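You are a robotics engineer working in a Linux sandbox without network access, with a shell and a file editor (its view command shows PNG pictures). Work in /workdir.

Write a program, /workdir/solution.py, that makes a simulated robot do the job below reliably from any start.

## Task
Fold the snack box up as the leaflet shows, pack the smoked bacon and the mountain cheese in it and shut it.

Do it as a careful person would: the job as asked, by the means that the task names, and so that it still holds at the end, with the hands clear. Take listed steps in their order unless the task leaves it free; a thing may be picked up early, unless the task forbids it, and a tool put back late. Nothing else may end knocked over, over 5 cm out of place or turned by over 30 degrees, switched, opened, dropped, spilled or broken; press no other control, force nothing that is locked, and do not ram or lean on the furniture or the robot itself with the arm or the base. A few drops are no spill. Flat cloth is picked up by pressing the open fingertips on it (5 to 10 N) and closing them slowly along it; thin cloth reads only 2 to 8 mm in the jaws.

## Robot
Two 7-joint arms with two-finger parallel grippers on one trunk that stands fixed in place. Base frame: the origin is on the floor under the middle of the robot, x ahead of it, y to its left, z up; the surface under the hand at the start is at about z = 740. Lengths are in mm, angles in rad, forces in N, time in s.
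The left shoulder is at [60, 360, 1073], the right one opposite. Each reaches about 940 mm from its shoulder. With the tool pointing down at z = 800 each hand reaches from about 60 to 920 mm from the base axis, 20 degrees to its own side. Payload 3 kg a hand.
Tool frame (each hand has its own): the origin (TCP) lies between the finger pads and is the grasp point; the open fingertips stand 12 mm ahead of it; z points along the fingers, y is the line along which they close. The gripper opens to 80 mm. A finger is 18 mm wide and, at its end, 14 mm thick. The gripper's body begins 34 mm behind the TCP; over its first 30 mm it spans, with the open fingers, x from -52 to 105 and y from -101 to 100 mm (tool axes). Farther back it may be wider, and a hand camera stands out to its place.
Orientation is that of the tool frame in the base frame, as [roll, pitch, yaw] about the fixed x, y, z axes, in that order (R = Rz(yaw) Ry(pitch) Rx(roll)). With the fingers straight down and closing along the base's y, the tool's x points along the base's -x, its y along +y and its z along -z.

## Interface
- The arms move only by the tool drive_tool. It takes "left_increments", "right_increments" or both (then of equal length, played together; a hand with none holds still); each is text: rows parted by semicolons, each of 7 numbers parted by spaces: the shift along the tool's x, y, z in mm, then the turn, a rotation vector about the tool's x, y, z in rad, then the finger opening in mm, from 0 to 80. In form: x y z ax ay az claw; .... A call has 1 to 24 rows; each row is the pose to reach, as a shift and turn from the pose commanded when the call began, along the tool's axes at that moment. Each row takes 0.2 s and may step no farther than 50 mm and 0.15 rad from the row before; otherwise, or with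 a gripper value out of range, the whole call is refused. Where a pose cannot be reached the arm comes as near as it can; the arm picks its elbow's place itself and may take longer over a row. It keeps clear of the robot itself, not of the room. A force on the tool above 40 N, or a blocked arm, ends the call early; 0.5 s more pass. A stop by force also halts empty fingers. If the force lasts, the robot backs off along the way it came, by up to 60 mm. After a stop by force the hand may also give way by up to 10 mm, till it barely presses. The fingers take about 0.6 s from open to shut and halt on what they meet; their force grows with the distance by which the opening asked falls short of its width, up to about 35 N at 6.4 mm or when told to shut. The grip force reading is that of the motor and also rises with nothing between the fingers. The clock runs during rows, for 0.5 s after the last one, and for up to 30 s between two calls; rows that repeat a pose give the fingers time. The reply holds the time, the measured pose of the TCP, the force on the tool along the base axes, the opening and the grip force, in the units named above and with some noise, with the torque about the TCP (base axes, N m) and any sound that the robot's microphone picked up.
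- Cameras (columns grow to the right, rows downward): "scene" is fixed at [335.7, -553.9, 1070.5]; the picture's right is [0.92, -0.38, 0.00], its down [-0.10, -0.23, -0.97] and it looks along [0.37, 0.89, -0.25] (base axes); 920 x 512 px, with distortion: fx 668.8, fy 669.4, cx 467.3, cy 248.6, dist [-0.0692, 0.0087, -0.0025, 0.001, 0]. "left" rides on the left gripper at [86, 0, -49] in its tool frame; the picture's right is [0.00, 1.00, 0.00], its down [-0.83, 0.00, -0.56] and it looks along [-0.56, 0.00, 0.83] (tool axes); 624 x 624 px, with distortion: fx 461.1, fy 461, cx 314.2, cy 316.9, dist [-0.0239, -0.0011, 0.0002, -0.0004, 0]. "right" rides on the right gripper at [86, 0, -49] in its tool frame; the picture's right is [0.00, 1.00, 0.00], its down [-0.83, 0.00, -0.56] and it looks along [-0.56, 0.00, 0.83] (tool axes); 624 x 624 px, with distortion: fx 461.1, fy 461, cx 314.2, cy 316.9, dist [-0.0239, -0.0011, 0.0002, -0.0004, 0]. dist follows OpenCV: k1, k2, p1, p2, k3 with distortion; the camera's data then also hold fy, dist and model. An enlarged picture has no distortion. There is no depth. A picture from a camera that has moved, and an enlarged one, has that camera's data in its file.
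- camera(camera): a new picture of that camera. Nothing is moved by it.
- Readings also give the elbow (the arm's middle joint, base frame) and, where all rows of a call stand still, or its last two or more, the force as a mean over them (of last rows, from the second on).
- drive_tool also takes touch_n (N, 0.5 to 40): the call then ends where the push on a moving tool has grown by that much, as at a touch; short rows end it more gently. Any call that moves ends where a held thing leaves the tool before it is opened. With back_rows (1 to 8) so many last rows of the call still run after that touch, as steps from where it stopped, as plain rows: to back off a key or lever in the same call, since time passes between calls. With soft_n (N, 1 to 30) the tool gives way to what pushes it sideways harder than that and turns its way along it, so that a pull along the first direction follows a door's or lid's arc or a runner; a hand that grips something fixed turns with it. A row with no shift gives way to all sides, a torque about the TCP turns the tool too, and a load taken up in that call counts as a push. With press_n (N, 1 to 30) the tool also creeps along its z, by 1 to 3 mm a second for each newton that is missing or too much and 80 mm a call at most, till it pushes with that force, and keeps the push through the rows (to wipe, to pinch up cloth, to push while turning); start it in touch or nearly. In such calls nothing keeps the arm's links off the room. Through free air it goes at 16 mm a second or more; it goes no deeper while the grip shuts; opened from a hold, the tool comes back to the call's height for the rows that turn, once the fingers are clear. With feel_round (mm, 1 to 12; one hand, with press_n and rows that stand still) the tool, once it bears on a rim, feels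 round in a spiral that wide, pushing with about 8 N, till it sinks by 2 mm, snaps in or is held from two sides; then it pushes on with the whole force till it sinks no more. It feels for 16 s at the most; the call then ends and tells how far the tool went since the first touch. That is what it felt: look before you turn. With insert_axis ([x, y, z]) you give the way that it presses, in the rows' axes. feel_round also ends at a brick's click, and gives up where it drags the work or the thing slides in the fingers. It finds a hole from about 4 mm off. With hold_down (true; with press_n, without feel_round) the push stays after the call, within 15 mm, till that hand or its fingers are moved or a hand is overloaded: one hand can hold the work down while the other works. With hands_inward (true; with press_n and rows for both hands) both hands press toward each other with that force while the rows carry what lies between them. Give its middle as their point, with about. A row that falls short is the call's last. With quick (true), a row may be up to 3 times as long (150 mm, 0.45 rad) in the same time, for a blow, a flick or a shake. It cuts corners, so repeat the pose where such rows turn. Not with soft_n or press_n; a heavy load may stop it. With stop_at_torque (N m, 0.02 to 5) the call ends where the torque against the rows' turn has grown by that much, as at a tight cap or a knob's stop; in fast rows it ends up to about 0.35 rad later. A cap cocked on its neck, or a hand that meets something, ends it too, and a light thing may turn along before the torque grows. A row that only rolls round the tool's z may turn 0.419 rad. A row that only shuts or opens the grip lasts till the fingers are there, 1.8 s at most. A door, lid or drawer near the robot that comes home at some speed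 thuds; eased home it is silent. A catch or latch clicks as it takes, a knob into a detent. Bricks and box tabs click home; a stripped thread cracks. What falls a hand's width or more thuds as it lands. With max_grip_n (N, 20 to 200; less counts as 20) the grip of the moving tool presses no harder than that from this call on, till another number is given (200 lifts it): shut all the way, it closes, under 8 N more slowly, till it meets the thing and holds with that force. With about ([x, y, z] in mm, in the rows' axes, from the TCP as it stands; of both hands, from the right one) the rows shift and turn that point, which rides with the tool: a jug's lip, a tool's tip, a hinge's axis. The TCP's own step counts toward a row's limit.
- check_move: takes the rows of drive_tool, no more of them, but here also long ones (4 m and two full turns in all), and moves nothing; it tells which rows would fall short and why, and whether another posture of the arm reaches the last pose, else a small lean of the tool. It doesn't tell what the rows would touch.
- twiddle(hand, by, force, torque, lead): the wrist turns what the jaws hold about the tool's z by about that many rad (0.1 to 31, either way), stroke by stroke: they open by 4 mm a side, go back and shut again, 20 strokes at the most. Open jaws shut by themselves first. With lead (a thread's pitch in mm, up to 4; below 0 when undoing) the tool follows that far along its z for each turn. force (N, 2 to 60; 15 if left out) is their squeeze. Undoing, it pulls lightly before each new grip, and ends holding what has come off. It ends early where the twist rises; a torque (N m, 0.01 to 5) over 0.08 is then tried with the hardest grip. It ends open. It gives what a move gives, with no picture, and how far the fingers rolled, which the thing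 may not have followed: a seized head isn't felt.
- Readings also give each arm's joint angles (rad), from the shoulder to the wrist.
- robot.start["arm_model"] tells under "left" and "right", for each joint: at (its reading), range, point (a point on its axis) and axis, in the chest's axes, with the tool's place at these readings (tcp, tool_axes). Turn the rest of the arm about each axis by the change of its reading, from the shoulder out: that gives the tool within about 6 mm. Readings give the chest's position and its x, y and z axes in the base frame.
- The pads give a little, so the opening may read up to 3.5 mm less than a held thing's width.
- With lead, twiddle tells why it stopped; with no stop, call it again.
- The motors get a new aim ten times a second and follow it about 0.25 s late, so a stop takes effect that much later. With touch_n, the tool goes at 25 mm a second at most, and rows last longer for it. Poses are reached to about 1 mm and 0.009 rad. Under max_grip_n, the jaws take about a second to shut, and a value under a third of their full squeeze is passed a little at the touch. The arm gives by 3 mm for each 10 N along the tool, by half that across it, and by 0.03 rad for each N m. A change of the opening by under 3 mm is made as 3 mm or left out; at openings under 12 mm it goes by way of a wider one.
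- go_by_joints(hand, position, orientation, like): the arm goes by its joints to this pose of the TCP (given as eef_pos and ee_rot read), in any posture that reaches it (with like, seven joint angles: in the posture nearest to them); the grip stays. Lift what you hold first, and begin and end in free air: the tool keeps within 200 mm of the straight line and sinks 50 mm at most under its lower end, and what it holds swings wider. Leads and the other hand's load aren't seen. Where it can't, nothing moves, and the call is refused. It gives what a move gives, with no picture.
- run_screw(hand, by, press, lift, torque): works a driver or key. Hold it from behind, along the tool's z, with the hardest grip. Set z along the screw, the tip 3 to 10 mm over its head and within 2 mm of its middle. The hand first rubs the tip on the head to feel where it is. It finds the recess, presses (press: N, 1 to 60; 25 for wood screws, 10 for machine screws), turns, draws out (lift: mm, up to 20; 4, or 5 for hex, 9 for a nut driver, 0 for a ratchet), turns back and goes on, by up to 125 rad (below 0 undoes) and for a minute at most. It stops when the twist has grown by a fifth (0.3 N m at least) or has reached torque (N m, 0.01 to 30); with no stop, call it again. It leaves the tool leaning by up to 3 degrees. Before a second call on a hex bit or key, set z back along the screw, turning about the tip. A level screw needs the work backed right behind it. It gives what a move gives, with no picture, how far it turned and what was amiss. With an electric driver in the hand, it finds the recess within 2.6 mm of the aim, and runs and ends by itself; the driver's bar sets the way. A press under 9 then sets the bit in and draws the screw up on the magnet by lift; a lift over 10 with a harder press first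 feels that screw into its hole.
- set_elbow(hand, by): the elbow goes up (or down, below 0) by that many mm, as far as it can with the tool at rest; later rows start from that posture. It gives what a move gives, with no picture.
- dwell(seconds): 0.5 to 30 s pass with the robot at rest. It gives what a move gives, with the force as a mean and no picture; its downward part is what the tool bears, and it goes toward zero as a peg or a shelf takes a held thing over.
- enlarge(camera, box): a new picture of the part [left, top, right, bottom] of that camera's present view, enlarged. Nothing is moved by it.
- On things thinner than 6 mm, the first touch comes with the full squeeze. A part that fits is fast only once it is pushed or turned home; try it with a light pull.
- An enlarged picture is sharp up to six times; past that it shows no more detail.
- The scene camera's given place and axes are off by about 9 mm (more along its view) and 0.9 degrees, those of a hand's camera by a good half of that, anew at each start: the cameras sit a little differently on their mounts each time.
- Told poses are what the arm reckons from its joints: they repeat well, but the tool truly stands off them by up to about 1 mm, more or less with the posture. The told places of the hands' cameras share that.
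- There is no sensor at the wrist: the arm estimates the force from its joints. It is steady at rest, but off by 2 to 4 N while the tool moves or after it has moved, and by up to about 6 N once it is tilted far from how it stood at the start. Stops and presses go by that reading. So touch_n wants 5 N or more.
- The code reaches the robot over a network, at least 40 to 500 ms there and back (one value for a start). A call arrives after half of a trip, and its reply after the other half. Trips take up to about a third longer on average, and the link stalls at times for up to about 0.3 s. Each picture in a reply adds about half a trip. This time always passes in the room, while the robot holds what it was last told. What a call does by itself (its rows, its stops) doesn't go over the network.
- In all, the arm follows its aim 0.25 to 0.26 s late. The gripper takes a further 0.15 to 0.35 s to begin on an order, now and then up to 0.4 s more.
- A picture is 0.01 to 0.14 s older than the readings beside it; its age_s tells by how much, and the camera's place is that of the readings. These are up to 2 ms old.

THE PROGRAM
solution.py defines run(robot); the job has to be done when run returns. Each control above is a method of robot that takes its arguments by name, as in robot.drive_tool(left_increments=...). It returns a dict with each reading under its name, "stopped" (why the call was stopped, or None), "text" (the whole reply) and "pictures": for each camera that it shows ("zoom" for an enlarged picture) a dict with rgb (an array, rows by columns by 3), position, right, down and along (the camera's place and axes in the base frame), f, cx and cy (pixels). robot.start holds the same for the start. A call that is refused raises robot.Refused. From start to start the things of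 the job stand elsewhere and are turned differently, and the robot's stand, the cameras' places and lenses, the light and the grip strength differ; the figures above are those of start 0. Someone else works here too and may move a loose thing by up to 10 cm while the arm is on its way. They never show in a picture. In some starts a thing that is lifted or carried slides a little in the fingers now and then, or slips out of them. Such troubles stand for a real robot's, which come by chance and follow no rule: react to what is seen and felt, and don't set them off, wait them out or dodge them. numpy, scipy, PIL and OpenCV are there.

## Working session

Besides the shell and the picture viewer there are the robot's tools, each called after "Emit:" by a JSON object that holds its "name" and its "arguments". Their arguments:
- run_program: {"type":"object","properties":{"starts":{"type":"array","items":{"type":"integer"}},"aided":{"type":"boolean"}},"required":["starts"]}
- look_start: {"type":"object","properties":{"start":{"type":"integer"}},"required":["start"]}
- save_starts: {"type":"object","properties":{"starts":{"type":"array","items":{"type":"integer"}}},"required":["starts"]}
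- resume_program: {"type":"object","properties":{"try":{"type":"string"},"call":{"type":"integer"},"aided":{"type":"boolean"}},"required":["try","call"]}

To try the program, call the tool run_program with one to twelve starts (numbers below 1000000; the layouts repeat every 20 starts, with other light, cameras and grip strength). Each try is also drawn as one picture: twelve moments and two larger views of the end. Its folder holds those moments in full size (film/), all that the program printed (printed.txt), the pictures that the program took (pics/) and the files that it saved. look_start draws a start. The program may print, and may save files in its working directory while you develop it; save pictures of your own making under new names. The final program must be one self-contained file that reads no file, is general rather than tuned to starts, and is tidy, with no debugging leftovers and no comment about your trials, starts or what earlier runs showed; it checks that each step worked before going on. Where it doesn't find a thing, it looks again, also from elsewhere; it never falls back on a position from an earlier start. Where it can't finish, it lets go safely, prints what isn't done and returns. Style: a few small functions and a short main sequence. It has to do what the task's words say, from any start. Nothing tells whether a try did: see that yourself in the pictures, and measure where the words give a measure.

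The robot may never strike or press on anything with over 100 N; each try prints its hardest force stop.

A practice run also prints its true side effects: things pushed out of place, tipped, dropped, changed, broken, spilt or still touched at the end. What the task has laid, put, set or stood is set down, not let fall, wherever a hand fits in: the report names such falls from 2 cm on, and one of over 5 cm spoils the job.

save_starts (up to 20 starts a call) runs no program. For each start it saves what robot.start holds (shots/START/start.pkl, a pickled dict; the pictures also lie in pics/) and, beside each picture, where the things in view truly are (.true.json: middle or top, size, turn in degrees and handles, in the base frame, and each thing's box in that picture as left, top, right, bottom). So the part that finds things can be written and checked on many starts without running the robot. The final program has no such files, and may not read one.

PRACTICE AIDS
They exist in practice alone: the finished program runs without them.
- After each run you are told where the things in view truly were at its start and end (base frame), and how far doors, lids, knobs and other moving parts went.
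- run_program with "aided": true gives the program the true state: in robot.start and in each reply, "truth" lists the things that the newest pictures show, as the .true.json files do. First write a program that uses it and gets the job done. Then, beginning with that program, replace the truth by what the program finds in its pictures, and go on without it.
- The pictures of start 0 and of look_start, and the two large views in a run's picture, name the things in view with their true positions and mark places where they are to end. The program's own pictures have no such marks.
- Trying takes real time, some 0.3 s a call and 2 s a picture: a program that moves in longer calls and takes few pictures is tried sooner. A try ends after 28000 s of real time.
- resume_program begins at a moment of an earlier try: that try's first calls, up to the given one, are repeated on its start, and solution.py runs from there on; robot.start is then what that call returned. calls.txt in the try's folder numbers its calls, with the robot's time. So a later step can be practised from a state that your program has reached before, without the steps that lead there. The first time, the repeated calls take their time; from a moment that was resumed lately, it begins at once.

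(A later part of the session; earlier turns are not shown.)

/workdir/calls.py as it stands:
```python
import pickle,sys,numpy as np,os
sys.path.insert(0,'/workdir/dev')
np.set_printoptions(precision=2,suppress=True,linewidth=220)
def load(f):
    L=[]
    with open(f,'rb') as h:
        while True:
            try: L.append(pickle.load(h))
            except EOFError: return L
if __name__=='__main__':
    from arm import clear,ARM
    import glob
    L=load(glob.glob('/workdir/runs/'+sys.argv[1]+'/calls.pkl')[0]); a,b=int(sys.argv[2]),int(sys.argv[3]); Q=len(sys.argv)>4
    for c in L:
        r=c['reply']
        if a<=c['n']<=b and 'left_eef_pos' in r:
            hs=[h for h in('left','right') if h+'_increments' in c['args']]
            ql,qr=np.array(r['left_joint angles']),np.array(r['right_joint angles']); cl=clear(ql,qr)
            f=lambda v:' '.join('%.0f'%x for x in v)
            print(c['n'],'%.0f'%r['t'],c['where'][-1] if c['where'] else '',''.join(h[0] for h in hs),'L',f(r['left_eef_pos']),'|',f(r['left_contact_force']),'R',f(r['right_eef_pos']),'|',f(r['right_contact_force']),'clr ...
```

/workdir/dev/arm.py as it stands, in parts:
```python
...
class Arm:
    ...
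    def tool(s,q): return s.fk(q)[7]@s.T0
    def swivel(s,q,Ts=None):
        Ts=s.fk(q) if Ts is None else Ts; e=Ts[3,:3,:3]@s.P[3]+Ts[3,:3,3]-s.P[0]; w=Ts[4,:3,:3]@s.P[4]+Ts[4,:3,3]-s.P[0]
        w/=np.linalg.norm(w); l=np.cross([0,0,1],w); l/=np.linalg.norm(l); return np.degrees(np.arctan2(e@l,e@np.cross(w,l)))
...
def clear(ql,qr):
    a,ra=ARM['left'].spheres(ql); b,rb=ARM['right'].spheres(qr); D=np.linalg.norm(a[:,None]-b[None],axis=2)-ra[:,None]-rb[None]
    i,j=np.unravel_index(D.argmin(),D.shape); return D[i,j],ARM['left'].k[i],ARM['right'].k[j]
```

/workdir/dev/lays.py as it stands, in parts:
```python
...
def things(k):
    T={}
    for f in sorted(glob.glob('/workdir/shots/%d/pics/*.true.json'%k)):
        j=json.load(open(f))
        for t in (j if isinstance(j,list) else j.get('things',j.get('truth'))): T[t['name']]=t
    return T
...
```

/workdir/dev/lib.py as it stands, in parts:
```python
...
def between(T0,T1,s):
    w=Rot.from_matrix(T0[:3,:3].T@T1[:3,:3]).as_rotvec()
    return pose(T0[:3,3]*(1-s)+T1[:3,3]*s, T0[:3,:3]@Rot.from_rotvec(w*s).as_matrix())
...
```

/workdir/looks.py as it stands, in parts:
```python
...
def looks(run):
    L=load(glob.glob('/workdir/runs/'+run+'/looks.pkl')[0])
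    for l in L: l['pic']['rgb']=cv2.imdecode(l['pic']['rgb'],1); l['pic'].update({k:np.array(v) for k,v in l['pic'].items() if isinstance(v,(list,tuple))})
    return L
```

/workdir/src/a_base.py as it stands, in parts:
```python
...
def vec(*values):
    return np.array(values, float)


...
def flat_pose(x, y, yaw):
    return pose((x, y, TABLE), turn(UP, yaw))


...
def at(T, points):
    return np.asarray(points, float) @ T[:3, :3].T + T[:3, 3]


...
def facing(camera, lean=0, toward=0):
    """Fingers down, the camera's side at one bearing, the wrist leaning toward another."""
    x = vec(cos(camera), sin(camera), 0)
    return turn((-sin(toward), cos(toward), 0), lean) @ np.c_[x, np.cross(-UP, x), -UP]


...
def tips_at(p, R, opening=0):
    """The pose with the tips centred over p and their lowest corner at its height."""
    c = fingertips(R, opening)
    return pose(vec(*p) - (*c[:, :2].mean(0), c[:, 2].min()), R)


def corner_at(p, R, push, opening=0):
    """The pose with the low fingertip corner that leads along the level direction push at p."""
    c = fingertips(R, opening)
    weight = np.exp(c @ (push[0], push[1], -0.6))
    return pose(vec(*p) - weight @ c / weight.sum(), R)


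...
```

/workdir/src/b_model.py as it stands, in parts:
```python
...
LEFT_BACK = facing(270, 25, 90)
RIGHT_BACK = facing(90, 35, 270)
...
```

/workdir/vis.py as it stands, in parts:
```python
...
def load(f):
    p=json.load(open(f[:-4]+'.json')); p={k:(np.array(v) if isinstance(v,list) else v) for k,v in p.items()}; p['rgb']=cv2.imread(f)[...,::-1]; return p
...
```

```bash
cd /workdir; cat dev/arm.py | head -70; python calls.py 060_start6 40 50 q | cut -c1-220; python calls.py 060_start3 69 79 q| cut -c1-220
```

```text
import numpy as np,pickle
from scipy.spatial.transform import Rotation as Rot
M=pickle.load(open('/workdir/shots/6/start.pkl','rb'))['arm_model']
CH=np.array([0,0,1073.])
def rv(a,t):
    K=np.array([[0,-a[2],a[1]],[a[2],0,-a[0]],[-a[1],a[0],0]]); return np.eye(3)+np.sin(t)*K+(1-np.cos(t))*K@K
class Arm:
    def __init__(s,h):
        m=M[h]; s.h=h; s.q0=np.array(m['at']); s.P=np.array(m['point'])+CH; s.Ax=np.array(m['axis']); s.Ax/=np.linalg.norm(s.Ax,axis=1)[:,None]
        s.lim=np.array(m['range']); s.T0=np.eye(4); s.T0[:3,3]=m['tcp']+CH; s.T0[:3,:3]=Rot.from_matrix(np.array(m['tool_axes']).T).as_matrix()
        P,Ax=s.P,s.Ax; W=P[4]; a5=Ax[4]*np.sign(Ax[4]@(W-P[3])); a6=Ax[5]*(-1 if h=="left" else 1); z=s.T0[:3,2]
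        C=[(0,P[0]-[0,0,320],P[0],65),(2,P[1]-70*Ax[1],P[1]+70*Ax[1],60),(3,P[1],P[2],58),(4,P[3]-55*Ax[3],P[3]+55*Ax[3],58),(4,P[3],W-310*a5,58),(5,W-310*a5,W-225*a5,55),
           (5,W-210*a5+45*a6,W-60*a5+95*a6,34),(5,W+30*a6,W+88*a6,48),(6,W-5*a6,W+20*a6,48),(6,W,P[6]-107*z,45),(6,P[6]-120*z,P[6]-40*z,45)]
        s.S=[];
        for k,a,b,r in C:
            for t in np.linspace(0,1,max(2,int(np.linalg.norm(b-a)/15)+1)): s.S.append((k,*(a+(b-a)*t),r))
        t=lambda p: s.T0[:3,:3]@p+s.T0[:3,3]
        H=[(0,y,zz,31) for y in np.linspace(-72,72,11) for zz in (-63,-85)]+[(-34,y,zz,19) for y in (-12,12) for zz in (-60,-80)]+[(90,0,-60,24),(65,0,-72,9),(50,0,-80,9),(40,0,-85,9),(40,0,-128,28)]
        for x,y,zz,r in H: s.S.append((7,*t([x,y,zz]),r))
        s.S=np.array(s.S); s.k=s.S[:,0].astype(int)
    def fk(s,q):
        Ts=[np.eye(4)]
        for i in range(7):
            R=rv(s.Ax[i],q[i]-s.q0[i]); D=np.eye(4); D[:3,:3]=R; D[:3,3]=s.P[i]-R@s.P[i]; Ts.append(Ts[-1]@D)
        return np.array(Ts)
    def tool(s,q): return s.fk(q)[7]@s.T0
    def swivel(s,q,Ts=None):
        Ts=s.fk(q) if Ts is None else Ts; e=Ts[3,:3,:3]@s.P[3]+Ts[3,:3,3]-s.P[0]; w=Ts[4,:3,:3]@s.P[4]+Ts[4,:3,3]-s.P[0]
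        w/=np.linalg.norm(w); l=np.cross([0,0,1],w); l/=np.linalg.norm(l); return np.degrees(np.arctan2(e@l,e@np.cross(w,l)))
    def ik(s,G,q,sw=None,it=60):
        q=q.copy()
        for n in range(it):
            Ts=s.fk(q); T=Ts[7]@s.T0
            e=np.r_[(G[:3,3]-T[:3,3])/300,Rot.from_matrix(G[:3,:3]@T[:3,:3].T).as_rotvec()]
            a=np.einsum('kij,kj->ki',Ts[:7,:3,:3],s.Ax); p=np.einsum('kij,kj->ki',Ts[:7,:3,:3],s.P)+Ts[:7,:3,3]
            J=np.c_[np.cross(a,T[:3,3]-p)/300,a].T
            if sw is not None:
                s0=s.swivel(q,Ts); g=np.array([(s.swivel(q+1e-4*np.eye(7)[i])-s0)/1e-4 if i<4 else 0 for i in range(7)])*np.pi/180
                J=np.r_[J,.1*g[None]]; e=np.r_[e,.1*np.radians(sw-s0)]
            if np.abs(e).max()<3e-4: break
            d=J.T@np.linalg.solve(J@J.T+1e-4*np.eye(len(e)),e); d*=min(1,.25/np.abs(d).max())
            q=np.clip(q+d,s.lim[:,0],s.lim[:,1])
        T=s.tool(q); return q,np.linalg.norm(G[:3,3]-T[:3,3])+300*Rot.from_matrix(G[:3,:3]@T[:3,:3].T).magnitude()
    def spheres(s,q):
        Ts=s.fk(q)[s.k]; return np.einsum('kij,kj->ki',Ts[:,:3,:3],s.S[:,1:4])+Ts[:,:3,3],s.S[:,4]
ARM={h:Arm(h) for h in ('left','right')}
def clear(ql,qr):
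    a,ra=ARM['left'].spheres(ql); b,rb=ARM['right'].spheres(qr); D=np.linalg.norm(a[:,None]-b[None],axis=2)-ra[:,None]-rb[None]
    i,j=np.unravel_index(D.argmin(),D.shape); return D[i,j],ARM['left'].k[i],ARM['right'].k[j]
40 91 hold r L 572 533 884 | 0 -1 -1 R 520 78 765 | 1 0 3 clr 316(7,7) [-0.28  0.29 -0.07  2.2   0.28  0.73 -0.57] [0.24 0.8  0.55 1.98 0.93 0.15 1.23] sw -1 -23
41 93 hold r L 572 533 884 | 0 -1 -1 R 520 78 758 | -1 2 12 clr 318(7,7) [-0.28  0.29 -0.07  2.2   0.28  0.73 -0.57] [0.21 0.83 0.58 1.98 0.9  0.13 1.23] sw -1 -25
42 95 hold r L 572 533 884 | 1 -1 -1 R 520 78 758 | 1 2 19 clr 318(7,7) [-0.28  0.29 -0.07  2.2   0.28  0.73 -0.57] [0.21 0.84 0.58 1.98 0.9  0.13 1.23] sw -1 -25
43 99 lift_panel l L 733 201 900 | 0 -0 -1 R 520 78 758 | 1 3 19 clr 150(7,7) [ 0.17  0.62 -0.03  1.67  0.6   0.89  1.34] [0.21 0.84 0.58 1.98 0.9  0.13 1.23] sw -1 -25
45 104 catch_edge l L 734 133 765 | 1 -1 -1 R 520 78 758 | 0 2 19 clr 74(7,7) [0.24 0.91 0.04 1.53 0.65 0.69 1.33] [0.21 0.84 0.58 1.98 0.9  0.13 1.23] sw 2 -25
46 105 catch_edge l L 734 133 758 | 1 -0 -0 R 520 78 758 | 1 2 19 clr 75(7,7) [0.23 0.92 0.04 1.53 0.65 0.68 1.32] [0.21 0.84 0.58 1.98 0.9  0.13 1.23] sw 2 -25
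47 107 catch_edge l L 734 133 755 | -0 1 3 R 520 78 758 | 1 2 19 clr 74(7,7) [0.23 0.93 0.04 1.52 0.65 0.68 1.32] [0.21 0.84 0.58 1.98 0.9  0.13 1.23] sw 2 -25
48 110 catch_edge l L 725 134 757 | 9 -0 -1 R 519 78 758 | -3 2 20 clr 70(7,7) [0.23 0.9  0.05 1.58 0.67 0.65 1.3 ] [0.21 0.83 0.58 1.98 0.9  0.13 1.23] sw 2 -25
49 112 catch_edge l L 723 135 756 | 1 0 -1 R 518 78 758 | 0 1 2 clr 71(7,7) [0.23 0.89 0.05 1.59 0.67 0.64 1.3 ] [0.21 0.83 0.58 1.98 0.9  0.13 1.22] sw 2 -25
50 114 release lr L 723 135 855 | 1 -1 -2 R 518 78 855 | 2 2 2 clr 70(7,7) [0.25 0.69 0.01 1.67 0.62 0.75 1.38] [0.24 0.56 0.53 2.08 0.87 0.28 1.39] sw 1 -16
69 141 release lr L 733 348 900 | 1 -0 -1 R 520 218 856 | 0 1 0 clr 129(7,7) [ 0.07  0.61 -0.17  1.67  0.65  1.    1.13] [0.66 0.74 0.26 1.71 0.76 0.36 1.69] sw -5 -10
70 144 park l L 558 678 885 | -0 -0 0 R 519 218 855 | -1 -0 0 clr 254(2,5) [-0.42  0.43 -0.19  1.98  0.3   0.86 -0.77] [0.66 0.74 0.26 1.71 0.76 0.36 1.69] sw -5 -10
71 148 hold r L 558 678 885 | 0 0 -0 R 559 223 765 | -2 2 0 clr 300(2,5) [-0.42  0.43 -0.19  1.98  0.3   0.86 -0.76] [0.65 1.02 0.26 1.46 0.73 0.36 1.62] sw -5 -13
72 150 hold r L 558 678 885 | 0 0 -0 R 559 222 758 | -1 5 9 clr 301(2,5) [-0.42  0.43 -0.19  1.98  0.3   0.86 -0.76] [0.64 1.03 0.26 1.45 0.73 0.35 1.61] sw -5 -13
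73 151 hold r L 558 678 885 | 0 0 -0 R 559 222 758 | -2 6 14 clr 302(2,5) [-0.42  0.43 -0.19  1.98  0.3   0.86 -0.76] [0.64 1.03 0.27 1.45 0.73 0.35 1.61] sw -5 -13
74 154 lift_panel l L 411 340 900 | 0 0 -0 R 559 222 758 | -1 5 14 clr 56(7,5) [-0.04 -0.21 -0.02  2.82  0.73  0.68  0.94] [0.64 1.03 0.27 1.45 0.73 0.35 1.61] sw 0 -13
76 159 catch_edge l L 412 268 765 | 2 -0 1 R 559 222 758 | -2 5 15 clr -6(5,5) [-0.67  0.46  0.84  2.71  1.07  0.11  0.66] [0.64 1.03 0.27 1.45 0.73 0.35 1.61] sw 20 -13
77 161 catch_edge l L 412 268 759 | 1 0 1 R 559 222 758 | -2 5 14 clr -4(5,5) [-0.73  0.52  0.89  2.72  0.95  0.05  0.74] [0.64 1.03 0.27 1.45 0.73 0.35 1.61] sw 24 -13
78 162 catch_edge l L 412 268 756 | 2 1 1 R 559 222 758 | -1 4 1 clr -4(5,5) [-0.73  0.53  0.88  2.71  0.94  0.04  0.73] [0.64 1.03 0.27 1.45 0.74 0.35 1.61] sw 24 -13
79 164 release lr L 412 268 855 | 1 2 -1 R 559 222 854 | 1 1 -1 clr 7(5,5) [-0.85 -0.08  1.06  2.79  1.1   0.55  0.82] [0.66 0.82 0.22 1.56 0.71 0.44 1.71] sw -4 -9
```

```bash
cd /workdir; cat > lifts.py <<'E'
import sys,glob,numpy as np; from calls import load
from scipy.spatial.transform import Rotation as Rot
sys.path.insert(0,'dev'); from arm import clear
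def tip(r,h):
    R=Rot.from_euler('xyz',r[h+'_ee_rot']).as_matrix(); w=r[h+'_grip_width']/2+14
    return r[h+'_eef_pos'][2]+(np.array([(x,y,12) for x in(-9,9) for y in(-w,w)])@R.T)[:,2].min()-740
for run in sys.argv[1:]:
  for d in sorted(glob.glob('runs/'+run)):
    C=load(d+'/calls.pkl'); L=load(d+'/looks.pkl'); print(d)
    for i,c in enumerate(C):
        if c['where'][-2:]==['lift_panel','catch_edge'] and C[i-1]['where'][-1]!='catch_edge':
            g=[x['reply'] for x in C[i:i+9] if 'left_eef_pos' in x['reply']]
            nx=[l for l in L if l['call']>c['n']]; pv=[l for l in L if l['call']<c['n']][-1]
            if not nx or not nx[0]['names']: continue
            nm=nx[0]['names'][0]; a=nx[0]['angle'][nm]; F=pv['prior'][0]
            f=lambda v:','.join('%.0f'%x for x in v)
            cl=min(clear(np.array(r['left_joint angles']),np.array(r['right_joint angles']))[0] for r in g)
            print('c%d %-9s x%.0f y%.0f ->%3.0f hold %s |'%(c['n'],nm,F[0,3],F[1,3],a,f(g[0]['right_contact_force'])),' '.join('%.0f/%.1f/%s'%(r['left_eef_pos'][0]-g[0]['left_eef_pos'][0],tip(r,'left'),f(np.array(r['left_contact_force'])[[0,2]])) for r in g[2:6]),'Rdx %.1f %s clr %.0f'%(g[5]['right_eef_pos'][0]-g[0]['right_eef_pos'][0],f(g[4]['right_contact_force']),cl))
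E
python lifts.py '060_*'
```

```text
runs/060_start0
c56 far side  x576 y270 -> 83 hold 0,4,16 | 0/-0.1/0,4 -10/1.5/10,0 -13/1.1/10,3 -19/21.1/9,-1 Rdx -2.9 -6,-2,19 clr 23
c76 near side x571 y270 -> 16 hold -0,1,16 | -0/-2.1/0,1 11/-4.0/-8,3 15/-4.0/-10,4 20/15.7/-7,-3 Rdx 3.2 4,-2,14 clr 1
c89 near side x578 y267 -> 21 hold 3,-2,15 | 1/-2.4/1,2 9/-3.8/-11,4 11/-4.1/-10,4 19/17.1/-3,-2 Rdx 1.1 7,-4,14 clr 3
c102 near side x583 y265 -> 18 hold 4,-3,15 | 0/-1.8/-1,1 10/-3.0/-10,5 12/-4.3/-12,7 19/16.1/-2,-2 Rdx 0.6 8,-5,13 clr 1
c130 near side x573 y268 -> 20 hold 0,3,14 | 0/-2.4/-0,1 10/-3.8/-11,5 12/-2.6/-11,5 19/17.8/-2,-2 Rdx 3.0 6,0,13 clr 4
runs/060_start12
c45 far side  x424 y68 -> 60 hold 2,-1,20 | -0/0.3/1,7 -9/1.7/11,0 -11/1.0/15,1 -17/22.1/11,-1 Rdx -2.6 -4,-2,21 clr 2
c116 near side x491 y68 -> 16 hold 2,2,20 | 0/0.2/0,12 11/0.7/-6,3 16/0.4/-9,6 21/19.1/-6,-2 Rdx 2.0 5,-2,18 clr 13
c244 far wing  x413 y-71 -> 90 hold 3,-0,20 | 0/0.2/1,8 -9/1.6/10,3 -13/0.7/15,4 -18/18.0/12,0 Rdx -4.0 -4,-3,21 clr 23
c278 near wing x490 y-71 -> 17 hold 2,-0,17 | -0/0.1/2,10 10/0.6/-6,3 14/0.4/-9,4 18/16.5/-3,0 Rdx 2.9 7,-2,16 clr 6
runs/060_start17
c45 far side  x629 y162 -> 83 hold -1,1,15 | 0/-0.0/-3,2 -10/2.4/10,-3 -11/0.8/12,-2 -16/20.5/10,-4 Rdx -2.7 -6,-2,18 clr 22
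c65 near side x626 y167 ->  0 hold -1,1,14 | -0/-2.6/0,-2 10/-4.6/-8,1 14/-4.4/-8,0 23/18.2/0,-0 Rdx 2.4 2,-2,14 clr 0
c78 near side x633 y161 -> 18 hold 2,-1,14 | 0/-2.2/-2,1 10/-4.2/-12,1 11/-4.3/-16,5 17/14.6/-6,-5 Rdx 1.2 6,-0,13 clr 3
c199 far wing  x613 y23 -> 89 hold -0,2,13 | 1/0.1/-3,5 -9/1.5/9,-1 -12/1.2/10,-2 -17/18.4/7,-3 Rdx -2.9 -7,-2,16 clr 23
c214 near wing x616 y24 ->  0 hold -4,1,14 | -0/-2.9/0,-1 11/-4.8/-5,-0 16/-4.4/-8,-2 22/14.6/-0,-1 Rdx 4.3 5,-0,13 clr 21
c229 near wing x611 y20 ->  0 hold 4,-1,12 | -0/-1.7/-0,-3 11/-3.9/-9,-1 15/-4.3/-13,7 19/10.2/-6,-5 Rdx 2.5 5,-3,12 clr 23
c262 near wing x613 y23 ->  0 hold -2,2,14 | 0/-1.5/0,0 11/-4.3/-7,2 16/-4.5/-12,7 19/10.4/-5,-5 Rdx 3.6 5,-0,12 clr 23
c277 near wing x607 y20 -> 89 hold 4,-1,14 | -0/-2.5/1,1 10/-4.5/-9,3 14/-4.4/-11,3 18/12.3/-7,-5 Rdx 1.7 6,-2,14 clr 21
c310 flap      x614 y23 -> 63 hold 1,1,13 | -0/0.2/-1,4 0/1.0/2,1 0/1.0/2,1 1/17.6/0,-1 Rdx 0.3 -2,-5,15 clr 14
runs/060_start3
c56 far side  x575 y254 -> 83 hold -1,3,14 | 0/0.0/0,5 -10/1.7/11,-1 -11/0.9/14,-1 -16/21.4/11,-4 Rdx -2.1 -7,-0,16 clr 23
c76 near side x574 y256 ->  0 hold -2,5,15 | 0/1.2/2,1 -0/100.3/1,-1 142/130.8/1,0 142/130.5/1,0 Rdx 0.3 -0,1,-1 clr -6
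c92 near side x572 y251 -> 18 hold 0,4,14 | 0/-2.7/2,0 10/-3.2/-7,2 14/-3.2/-8,0 19/17.8/-4,-3 Rdx 3.3 3,2,12 clr -4
c215 far wing  x561 y114 -> 88 hold -1,4,14 | 0/0.2/-1,4 -9/1.8/11,-0 -13/1.0/17,-0 -18/17.8/12,-2 Rdx -3.0 -8,-0,16 clr 22
c230 near wing x564 y114 ->  0 hold -2,4,14 | 0/-2.3/2,0 12/-4.0/-6,2 16/-4.2/-10,3 20/11.9/-4,-4 Rdx 6.0 5,1,12 clr 22
c245 near wing x558 y110 -> 90 hold 3,-0,14 | 0/-1.7/2,1 11/-4.4/-8,1 14/-4.4/-9,0 18/12.0/-6,-6 Rdx 2.0 6,-1,12 clr 20
c278 flap      x563 y115 -> 64 hold -0,2,13 | 0/0.2/1,4 0/1.2/3,-1 0/0.8/2,1 0/18.6/2,-0 Rdx 0.2 -2,-2,14 clr 11
runs/060_start6
c45 far side  x575 y111 ->  0 hold 0,2,19 | 0/0.2/-0,3 -9/2.6/9,-1 -11/1.2/1,-1 -11/99.9/1,-2 Rdx -2.3 0,1,2 clr 70
c62 far side  x570 y110 -> 82 hold 2,3,19 | 0/0.0/-0,4 -10/1.8/9,-1 -13/1.0/15,0 -18/20.9/11,-4 Rdx -3.7 -6,-1,22 clr 23
c83 near side x566 y110 -> 18 hold -0,4,18 | -1/-1.9/0,-0 10/-3.3/-8,-0 13/-3.4/-11,3 18/16.5/-5,-6 Rdx 3.0 6,2,16 clr 1
c205 far wing  x564 y-28 -> 87 hold 2,2,17 | -0/0.0/1,4 -10/0.9/10,-2 -13/1.0/13,-2 -18/17.9/10,-4 Rdx -3.6 -5,-0,20 clr 23
c220 near wing x564 y-27 -> 72 hold -4,2,19 | -0/-1.3/0,0 11/-3.4/-5,-0 15/-3.6/-12,6 20/10.3/-5,-6 Rdx 6.0 5,2,16 clr 1
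c262 flap      x563 y-28 -> 64 hold 2,4,16 | 0/0.4/-1,5 0/1.2/1,-2 0/0.7/2,-0 1/18.9/1,-2 Rdx -0.5 -2,-3,18 clr 13
runs/060_start8
c56 far side  x427 y300 -> 84 hold 1,2,16 | 0/-0.1/-2,9 -10/0.5/8,1 -13/0.9/13,1 -18/21.3/7,-2 Rdx -3.4 -7,-2,18 clr 24
c86 near side x493 y302 ->  4 hold -3,2,16 | -0/-0.1/1,10 11/0.9/-10,3 14/0.4/-11,6 22/21.8/-2,0 Rdx 3.3 2,-0,12 clr 11
c99 near side x500 y300 -> 17 hold 2,-2,15 | -0/-0.1/-1,9 10/-0.1/-10,2 11/0.1/-11,2 17/20.0/-7,-4 Rdx 0.8 2,-2,14 clr 8
c225 far wing  x414 y161 -> 88 hold -1,3,13 | 0/-0.3/-1,8 -10/1.2/8,1 -13/0.5/12,4 -18/17.1/10,-2 Rdx -4.0 -8,-3,15 clr 24
c258 near wing x490 y161 ->  0 hold 0,0,11 | 0/0.2/-3,9 11/0.7/-9,2 15/0.5/-10,4 21/18.0/-2,1 Rdx 3.5 5,-2,10 clr 24
c273 near wing x483 y157 ->  0 hold 3,-3,12 | 0/0.0/-3,13 10/0.4/-9,4 15/0.1/-12,4 21/17.6/-1,1 Rdx 1.2 4,-5,10 clr 20
c306 near wing x490 y161 ->  0 hold -2,2,13 | 1/0.3/-0,9 11/0.5/-8,5 15/0.6/-10,4 20/18.5/1,1 Rdx 3.3 2,-1,14 clr 25
c321 near wing x482 y158 ->  0 hold 2,-0,14 | 1/-0.0/-2,9 11/0.1/-11,2 12/-0.0/-12,4 19/18.1/-1,0 Rdx 0.8 3,-1,14 clr 20
c354 near wing x490 y161 ->  0 hold -2,-2,13 | -0/-0.0/-1,11 10/0.4/-10,2 13/0.5/-10,4 19/17.7/-2,1 Rdx 3.0 0,-3,14 clr 25
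```

```bash
cd /workdir; cat > worst.py <<'E'
import sys,glob,numpy as np; from calls import load
sys.path.insert(0,'dev'); from arm import clear,ARM
np.set_printoptions(precision=1,suppress=True,linewidth=220)
lim=float(sys.argv[2]) if len(sys.argv)>2 else 12
for d in sorted(glob.glob('runs/'+sys.argv[1])):
    C=[c for c in load(d+'/calls.pkl') if 'left_eef_pos' in c['reply'] and c['name']!='camera']; S=load(d+'/states.pkl'); print(d); G={}
    for c in C:
        r=c['reply']; ql,qr=np.array(r['left_joint angles']),np.array(r['right_joint angles']); cl=clear(ql,qr)
        w=[s['what'] for s in S if s['n']<c['n'] and s['what'][:3] not in('squ','sli')]; k=(w[-1] if w else '', c['where'][-1] if c['where'][-1]!='catch_edge' else 'lift_panel')
        if k not in G or cl[0]<G[k][0][0]: G[k]=(cl,c['n'],ql,qr,r)
    for k,(cl,n,ql,qr,r) in G.items():
        if cl[0]<lim: print(' %-20s %-12s c%d clr %.0f(%d,%d)'%(*k,n,*cl),'L',np.int32(r['left_eef_pos']),'q5,6 %.1f %.1f sw %.0f'%(ql[4],ql[5],ARM['left'].swivel(ql)),'R',np.int32(r['right_eef_pos']),'q5,6 %.1f %.1f sw %.0f'%(qr[4],qr[5],ARM['right'].swivel(qr)))
E
python worst.py '060_*' 14; python -c "
import sys; sys.path.insert(0,'dev'); from arm import *; print(ARM['left'].lim.round(2).tolist()); print(ARM['right'].lim.round(2).tolist())"
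```

```text
runs/060_start0
 the near side        lift_panel   c79 clr 1(5,5) L [421 292 750] q5,6 1.3 0.4 sw 3 R [556 237 758] q5,6 0.7 0.3 sw -15
runs/060_start12
 the far side         lift_panel   c54 clr 2(5,5) L [515  88 790] q5,6 1.4 0.6 sw -13 R [364  36 757] q5,6 2.1 0.1 sw -19
 the near side        lift_panel   c137 clr -0(5,5) L [428 135 775] q5,6 0.8 0.0 sw 24 R [489   8 756] q5,6 0.0 0.6 sw -5
 the near side        wait         c138 clr -1(5,5) L [428 135 774] q5,6 0.8 0.0 sw 24 R [489   8 756] q5,6 0.0 0.6 sw -5
 the near back ear    turn_ear     c152 clr 1(5,5) L [443 139 781] q5,6 1.2 0.5 sw -20 R [492 -65 755] q5,6 0.0 0.4 sw -3
 the near back ear    wait         c153 clr 1(5,5) L [443 139 781] q5,6 1.2 0.5 sw -20 R [492 -65 755] q5,6 0.0 0.4 sw -3
 the far front ear    turn_ear     c175 clr 3(5,5) L [508 194 755] q5,6 0.8 0.5 sw -19 R [553 -14 779] q5,6 0.2 0.3 sw -5
 the far front ear    wait         c177 clr 3(5,5) L [508 194 755] q5,6 0.8 0.5 sw -19 R [554 -15 780] q5,6 0.3 0.3 sw -5
 the front wall       raise_front  c200 clr 11(5,5) L [508 196 755] q5,6 0.8 0.5 sw -20 R [494 -14 814] q5,6 0.7 0.2 sw -13
 the front wall       roll_front   c207 clr 7(5,5) L [508 196 755] q5,6 0.8 0.5 sw -20 R [493 -22 778] q5,6 0.7 0.2 sw -10
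 the front wall       let_go_front c221 clr 12(5,7) L [506 195 852] q5,6 0.5 0.7 sw -16 R [458  -9 904] q5,6 0.1 0.7 sw 2
 the far wing         release      c223 clr 12(5,7) L [506 195 852] q5,6 0.5 0.7 sw -16 R [458  -9 904] q5,6 0.1 0.7 sw 2
 the near wing        lift_panel   c286 clr 6(5,5) L [409 206 774] q5,6 2.2 1.9 sw -99 R [486 123 758] q5,6 1.4 0.3 sw -8
 the near wing        wait         c291 clr 6(5,5) L [409 206 774] q5,6 2.2 1.9 sw -99 R [486 123 758] q5,6 1.4 0.3 sw -8
runs/060_start17
 the near side        lift_panel   c65 clr 0(5,5) L [464 175 764] q5,6 1.2 0.1 sw 16 R [611 133 758] q5,6 0.7 0.4 sw -18
 the near side        wait         c99 clr 2(5,5) L [565 225 773] q5,6 0.7 0.4 sw 13 R [630  99 756] q5,6 -0.1 1.0 sw -10
runs/060_start3
 the near side        release      c79 clr 7(5,5) L [411 268 855] q5,6 1.1 0.6 sw -4 R [558 221 854] q5,6 0.7 0.4 sw -9
 the near side        lift_panel   c76 clr -6(5,5) L [412 268 764] q5,6 1.1 0.1 sw 20 R [558 222 757] q5,6 0.7 0.3 sw -13
 the near side        wait         c114 clr 8(5,5) L [503 316 773] q5,6 0.6 0.3 sw 15 R [571 193 756] q5,6 -0.0 1.1 sw -7
 the front wall       roll_front   c181 clr 14(7,7) L [579 381 755] q5,6 -0.4 0.5 sw 10 R [578 165 768] q5,6 0.0 0.8 sw -1
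 the flap             lift_panel   c286 clr 11(7,7) L [599 443 771] q5,6 0.1 0.5 sw 18 R [558 309 757] q5,6 0.6 0.5 sw -8
 the flap             wait         c287 clr 11(7,7) L [599 443 771] q5,6 0.1 0.5 sw 18 R [558 309 757] q5,6 0.6 0.5 sw -8
 shutting the lid     tuck_lid     c430 clr 14(5,5) L [562 174 799] q5,6 0.9 0.5 sw -3 R [563  12 803] q5,6 0.6 0.5 sw 6
runs/060_start6
 the near side        lift_panel   c102 clr -4(5,5) L [408 175 760] q5,6 1.6 0.5 sw -5 R [564  52 756] q5,6 0.0 0.8 sw -6
 the near side        wait         c105 clr -2(5,5) L [498 175 772] q5,6 0.7 0.1 sw 19 R [565  51 756] q5,6 0.0 0.8 sw -6
 the near wing        lift_panel   c237 clr -0(5,5) L [496 248 768] q5,6 0.8 0.3 sw 11 R [560 165 757] q5,6 1.0 0.3 sw -10
 the near wing        wait         c238 clr -0(5,5) L [496 248 767] q5,6 0.8 0.3 sw 11 R [560 165 757] q5,6 1.0 0.3 sw -10
 the flap             lift_panel   c270 clr 13(7,7) L [600 300 772] q5,6 0.0 0.4 sw 22 R [558 164 757] q5,6 1.0 0.3 sw -10
 the flap             wait         c271 clr 13(7,7) L [600 300 772] q5,6 0.0 0.4 sw 22 R [558 164 757] q5,6 1.0 0.3 sw -10
 shutting the lid     tuck_lid     c353 clr -6(5,5) L [561  32 809] q5,6 0.9 0.4 sw 3 R [ 559 -120  819] q5,6 0.7 0.5 sw 6
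runs/060_start8
 the near side        lift_panel   c106 clr 8(7,7) L [365 324 783] q5,6 1.3 0.5 sw 0 R [481 267 758] q5,6 0.7 0.2 sw -16
 the front wall       raise_front  c179 clr 6(5,7) L [514 426 755] q5,6 0.2 0.4 sw -6 R [498 216 816] q5,6 0.1 0.3 sw -14
 the front wall       let_go_front c199 clr 12(5,6) L [512 424 852] q5,6 0.1 0.6 sw -4 R [470 215 891] q5,6 -0.0 0.9 sw -1
 the front wall       release      c200 clr 12(5,6) L [512 424 852] q5,6 0.1 0.6 sw -4 R [471 215 891] q5,6 -0.0 0.9 sw -1
[[-2.86, 2.86], [-1.73, 1.73], [-2.86, 2.86], [0.1, 3.04], [-2.86, 2.86], [-0.58, 3.12], [-3.65, 2.08]]
[[-2.86, 2.86], [-1.73, 1.73], [-2.86, 2.86], [0.1, 3.04], [-2.86, 2.86], [-0.58, 3.12], [-3.65, 2.08]]
```

```bash
cd /workdir; cat dev/lays.py | head -20; cat > stat_.py <<'E'
import sys,numpy as np
sys.path.insert(0,'/workdir/dev'); from arm import *
exec(''.join(open('/workdir/src/%s.py'%n).read() for n in ('a_base','b_model')))
from lays import things
np.set_printoptions(precision=1,suppress=True,linewidth=220)
EDGE=dict(enumerate([461,320,410,459,335,420,461,380,311,450,385,390,311,440,340,405,405,511,390,295]))
def side(k):
    b=things(k)['picnic board']; return at(flat_pose(*b['centre'][:2],b['yaw']),[(x,y,0) for x in (-75,75) for y in (-95,95)])[:,1].max()
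def solve(h,G,sw):
    """posture with q6>=0 branch, by continuation from straight down"""
    A=ARM[h]; q=np.array([0,.3,0,2.,0,.8,0.2]); T0=A.tool(q)
    for s in np.linspace(0,1,7)[1:]: q,e=A.ik(between(T0,G,s),q,sw*s,25)
    if q[5]<0:
        q2=q.copy(); q2[5]*=-1; q2[4]-=np.pi*np.sign(q[4]); q2[6]-=np.pi*np.sign(q[6]+.8); q2,e2=A.ik(G,q2,sw)
        if e2<2: q,e=q2,e2
    return q,e
def pair(F,TL,TR,SL=(-10,5,20),SR=(-18,-5)):
    L=[solve('left',F@TL,s) for s in SL]; R=[solve('right',F@TR,s) for s in SR]
    c=np.array([[clear(a[0],b[0])[0] for b in R] for a in L])
    return c.min(1),min(a[0][5] for a in L),min(b[0][5] for b in R),max(x[1] for x in L+R)
if __name__=='__main__':
    print({k:(EDGE[k],round(side(k))) for k in range(20)})
E
python stat_.py
```

```text
import json,glob,numpy as np
EDGE=[490,335,425,475,350,435,470,395,305,465,400,405,325,455,355,420,420,505,405,310]
def things(k):
    T={}
    for f in sorted(glob.glob('/workdir/shots/%d/pics/*.true.json'%k)):
        j=json.load(open(f))
        for t in (j if isinstance(j,list) else j.get('things',j.get('truth'))): T[t['name']]=t
    return T
if __name__=='__main__':
    for k in range(20):
        T=things(k); b=T.get('picnic board'); s=T.get('snack box'); l=T.get('leaflet')
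        f=lambda t: '-' if t is None else '%4.0f %4.0f %4.0f'%(*t['centre'][:2],t['yaw'])
        print(k,EDGE[k],'| box',f(s),'| board',f(b),b and b['size'],'| leaf',f(l),'| bacon',f(T.get('smoked bacon')),'| cheese',f(T.get('mountain cheese')))
{0: (461, 8), 1: (320, -42), 2: (410, -99), 3: (459, -5), 4: (335, 19), 5: (420, -198), 6: (461, -148), 7: (380, -178), 8: (311, 42), 9: (450, -188), 10: (385, -30), 11: (390, -171), 12: (311, -187), 13: (440, -130), 14: (340, -96), 15: (405, -129), 16: (405, -130), 17: (511, -99), 18: (390, -36), 19: (295, -26)}
```

```bash
cd /workdir; cat > /tmp/e1.py <<'E'
import sys; sys.path.insert(0,'/workdir')
from stat_ import *
def Lp(su,v,R,r,z,h=91.5): return corner_at(vec(su*(h+r),v,z),R,(-su,0))
def show(tag,xf,dy,Ls,TR):
    out=[]
    for k in (0,3,6,17,5,8,12,19):
        F=flat_pose(xf(EDGE[k]),side(k)+dy,0); r=[pair(F,TL,TR,(-10,5,20),(-12,)) for TL in Ls]
        out.append('%d:%s q%.1f%s'%(k,','.join('%.0f'%c for c in np.min([x[0] for x in r],0)),min(x[1] for x in r),' E' if max(x[3] for x in r)>3 else ''))
    print('%-22s'%tag,' | '.join(out))
far=lambda e:e+112
near=lambda e:e+112 if e>366 else max(490,e+172)
near2=lambda e:e+112 if e>420 else max(min(560,e+250),e+172)
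LB=LEFT_BACK; V=tips_at((-10,-56,3),facing(180,10,0),80); V2=tips_at((10,-56,3),facing(180,10,0),80)
if __name__=='__main__':
  show('far now',far,258,[Lp(1,25,LB,53,0),Lp(1,25,LB,-35,13)],tips_at((-55,-25,3),RIGHT_BACK,80))
  show('near pre now',near,258,[Lp(-1,25,LB,53,0),Lp(-1,25,LB,25,30)],tips_at((-16,-25,3),RIGHT_BACK,80))
  show('near fin now',near,258,[Lp(-1,72,LB,53,0),Lp(-1,72,LB,-35,13)],V)
  show('near first',near2,258,[Lp(-1,25,LB,53,0),Lp(-1,25,LB,-35,13)],tips_at((55,-25,3),RIGHT_BACK,80))
  show('far pre 2nd',far,258,[Lp(1,25,LB,53,0),Lp(1,25,LB,25,30)],tips_at((16,-25,3),RIGHT_BACK,80))
  show('far fin 2nd',far,258,[Lp(1,72,LB,53,0),Lp(1,72,LB,-35,13)],V2)
  show('near pre near2',near2,258,[Lp(-1,25,LB,53,0),Lp(-1,25,LB,25,30)],tips_at((-16,-25,3),RIGHT_BACK,80))
  show('near fin near2',near2,258,[Lp(-1,72,LB,53,0),Lp(-1,72,LB,-35,13)],V)
E
time python /tmp/e1.py
```

```text
far now                0:20,20,20 q0.5 | 3:20,20,20 q0.5 | 6:20,20,10 q0.4 | 17:20,20,20 q0.5 | 5:7,-5,-9 q0.3 | 8:20,20,20 q0.3 | 12:-8,-15,-26 q0.1 | 19:20,20,19 q0.2
near pre now           0:-2,-4,-5 q0.1 | 3:-7,-9,-9 q0.1 | 6:-8,-7,-5 q0.1 | 17:-14,-11,7 q0.1 | 5:7,7,-4 q0.0 | 8:7,7,0 q0.1 | 12:7,5,6 q-0.1 | 19:-21,-21,-21 q0.1
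near fin now           0:18,18,18 q0.2 | 3:18,18,17 q0.1 | 6:6,2,7 q0.1 | 17:3,-1,15 q0.1 | 5:6,4,4 q0.0 | 8:18,18,18 q0.1 | 12:14,18,12 q0.0 | 19:18,18,18 q0.1
near first             0:8,7,20 q0.1 | 3:3,3,20 q0.1 | 6:-8,1,20 q0.1 | 17:-6,4,20 q0.1 | 5:7,20,20 q0.0 | 8:20,17,20 q0.1 | 12:2,11,20 q0.0 | 19:-8,-8,12 q0.1
far pre 2nd            0:7,7,7 q0.6 | 3:7,7,7 q0.6 | 6:7,7,7 q0.5 | 17:7,7,7 q0.7 | 5:7,5,4 q0.4 | 8:7,7,7 q0.4 | 12:-5,-16,-16 q0.2 | 19:7,7,7 q0.3
far fin 2nd            0:-11,-9,-0 q0.5 E | 3:-7,-7,-7 q0.5 | 6:-7,-7,-7 q0.4 | 17:-7,-7,-7 q0.5 | 5:-7,-7,-7 q0.3 | 8:-7,-7,-7 q0.3 | 12:-7,-7,-7 q0.1 | 19:-7,-7,-7 q0.2
near pre near2         0:-2,-4,-5 q0.1 | 3:-7,-9,-9 q0.1 | 6:-8,-7,-5 q0.1 | 17:-14,-11,7 q0.1 | 5:7,7,7 q0.0 | 8:7,7,3 q0.1 | 12:7,6,2 q0.0 | 19:-16,-16,-17 q0.1
near fin near2         0:18,18,18 q0.2 | 3:18,18,17 q0.1 | 6:6,2,7 q0.1 | 17:3,-1,15 q0.1 | 5:-5,-6,8 q0.1 | 8:-23,-20,0 q0.2 E | 12:2,-0,4 q0.1 | 19:18,18,17 q0.1
real	0m10.375s
user	0m10.507s
sys	0m0.060s
```

```bash
cd /workdir; python dev/lays.py | cut -c1-140; python - <<'E'
import sys; sys.path.insert(0,'/workdir/dev')
from lays import things
for k in range(20):
    T=things(k); o=[(n,[round(v) for v in t['centre']],[round(v) for v in t.get('size',[])]) for n,t in T.items() if not n.startswith('snack') and n not in('picnic board','leaflet','smoked bacon','mountain cheese')]
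    if o: print(k,o)
E
```

```text
0 490 | box  634  247  -27 | board  666  -73  -94 [150.0, 190.0, 8.0] | leaf - | bacon  712  -77  -94 | cheese  620  -70  -94
1 335 | box  527  232   21 | board  541 -163  -37 [150.0, 190.0, 8.0] | leaf - | bacon  569 -127  -37 | cheese  513 -200  -37
2 425 | box  618  142  -12 | board  602 -180   94 [150.0, 190.0, 8.0] | leaf - | bacon  556 -183   94 | cheese  648 -176   94
3 475 | box  662  243   53 | board  639 -105   -4 [150.0, 190.0, 8.0] | leaf - | bacon  642  -59   -4 | cheese  637 -151   -4
4 350 | box  559  274   10 | board  577  -71  -80 [150.0, 190.0, 8.0] | leaf - | bacon  622  -63  -80 | cheese  532  -79  -80
5 435 | box  683   46    5 | board  648 -279  -86 [150.0, 190.0, 8.0] | leaf - | bacon  694 -275  -86 | cheese  602 -282  -86
6 470 | box  680  127    0 | board  656 -228  -87 [150.0, 190.0, 8.0] | leaf - | bacon  702 -226  -87 | cheese  610 -231  -87
7 395 | box  584   38  -19 | board  695 -263  -84 [150.0, 190.0, 8.0] | leaf - | bacon  741 -258  -84 | cheese  650 -268  -84
8 305 | box  484  273   31 | board  499  -52 -103 [150.0, 190.0, 8.0] | leaf  784  251  -93 | bacon  544  -63 -103 | cheese  454  -42 -103
9 465 | box  728   54    5 | board  719 -271   95 [150.0, 190.0, 8.0] | leaf - | bacon  674 -275   95 | cheese  765 -267   95
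10 400 | box  586  232   -6 | board  629 -110  -87 [150.0, 190.0, 8.0] | leaf - | bacon  675 -107  -87 | cheese  583 -112  -87
11 405 | box  611   36   -7 | board  611 -267  -76 [150.0, 190.0, 8.0] | leaf - | bacon  656 -256  -76 | cheese  567 -278  -76
12 325 | box  546   71   -4 | board  507 -264  -91 [150.0, 190.0, 8.0] | leaf  832    0  -80 | bacon  553 -264  -91 | cheese  461 -263  -91
13 455 | box  621  120  -22 | board  669 -213  -85 [150.0, 190.0, 8.0] | leaf - | bacon  715 -209  -85 | cheese  623 -217  -85
14 355 | box  550  113   33 | board  571 -174  -92 [150.0, 190.0, 8.0] | leaf  869  158 -102 | bacon  617 -175  -92 | cheese  525 -173  -92
15 420 | box  609   96    9 | board  624 -206  -91 [150.0, 190.0, 8.0] | leaf - | bacon  670 -207  -91 | cheese  578 -205  -91
16 420 | box  634  102   -4 | board  598 -217  -98 [150.0, 190.0, 8.0] | leaf  918  111  -94 | bacon  644 -223  -98 | cheese  553 -210  -98
17 505 | box  679  139   15 | board  783 -177   88 [150.0, 190.0, 8.0] | leaf - | bacon  737 -176   88 | cheese  829 -179   88
18 405 | box  583  186   25 | board  664 -129 -102 [150.0, 190.0, 8.0] | leaf - | bacon  709 -139 -102 | cheese  619 -119 -102
19 310 | box  507  193   16 | board  627 -101  -90 [150.0, 190.0, 8.0] | leaf - | bacon  673 -101  -90 | cheese  581 -102  -90
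```

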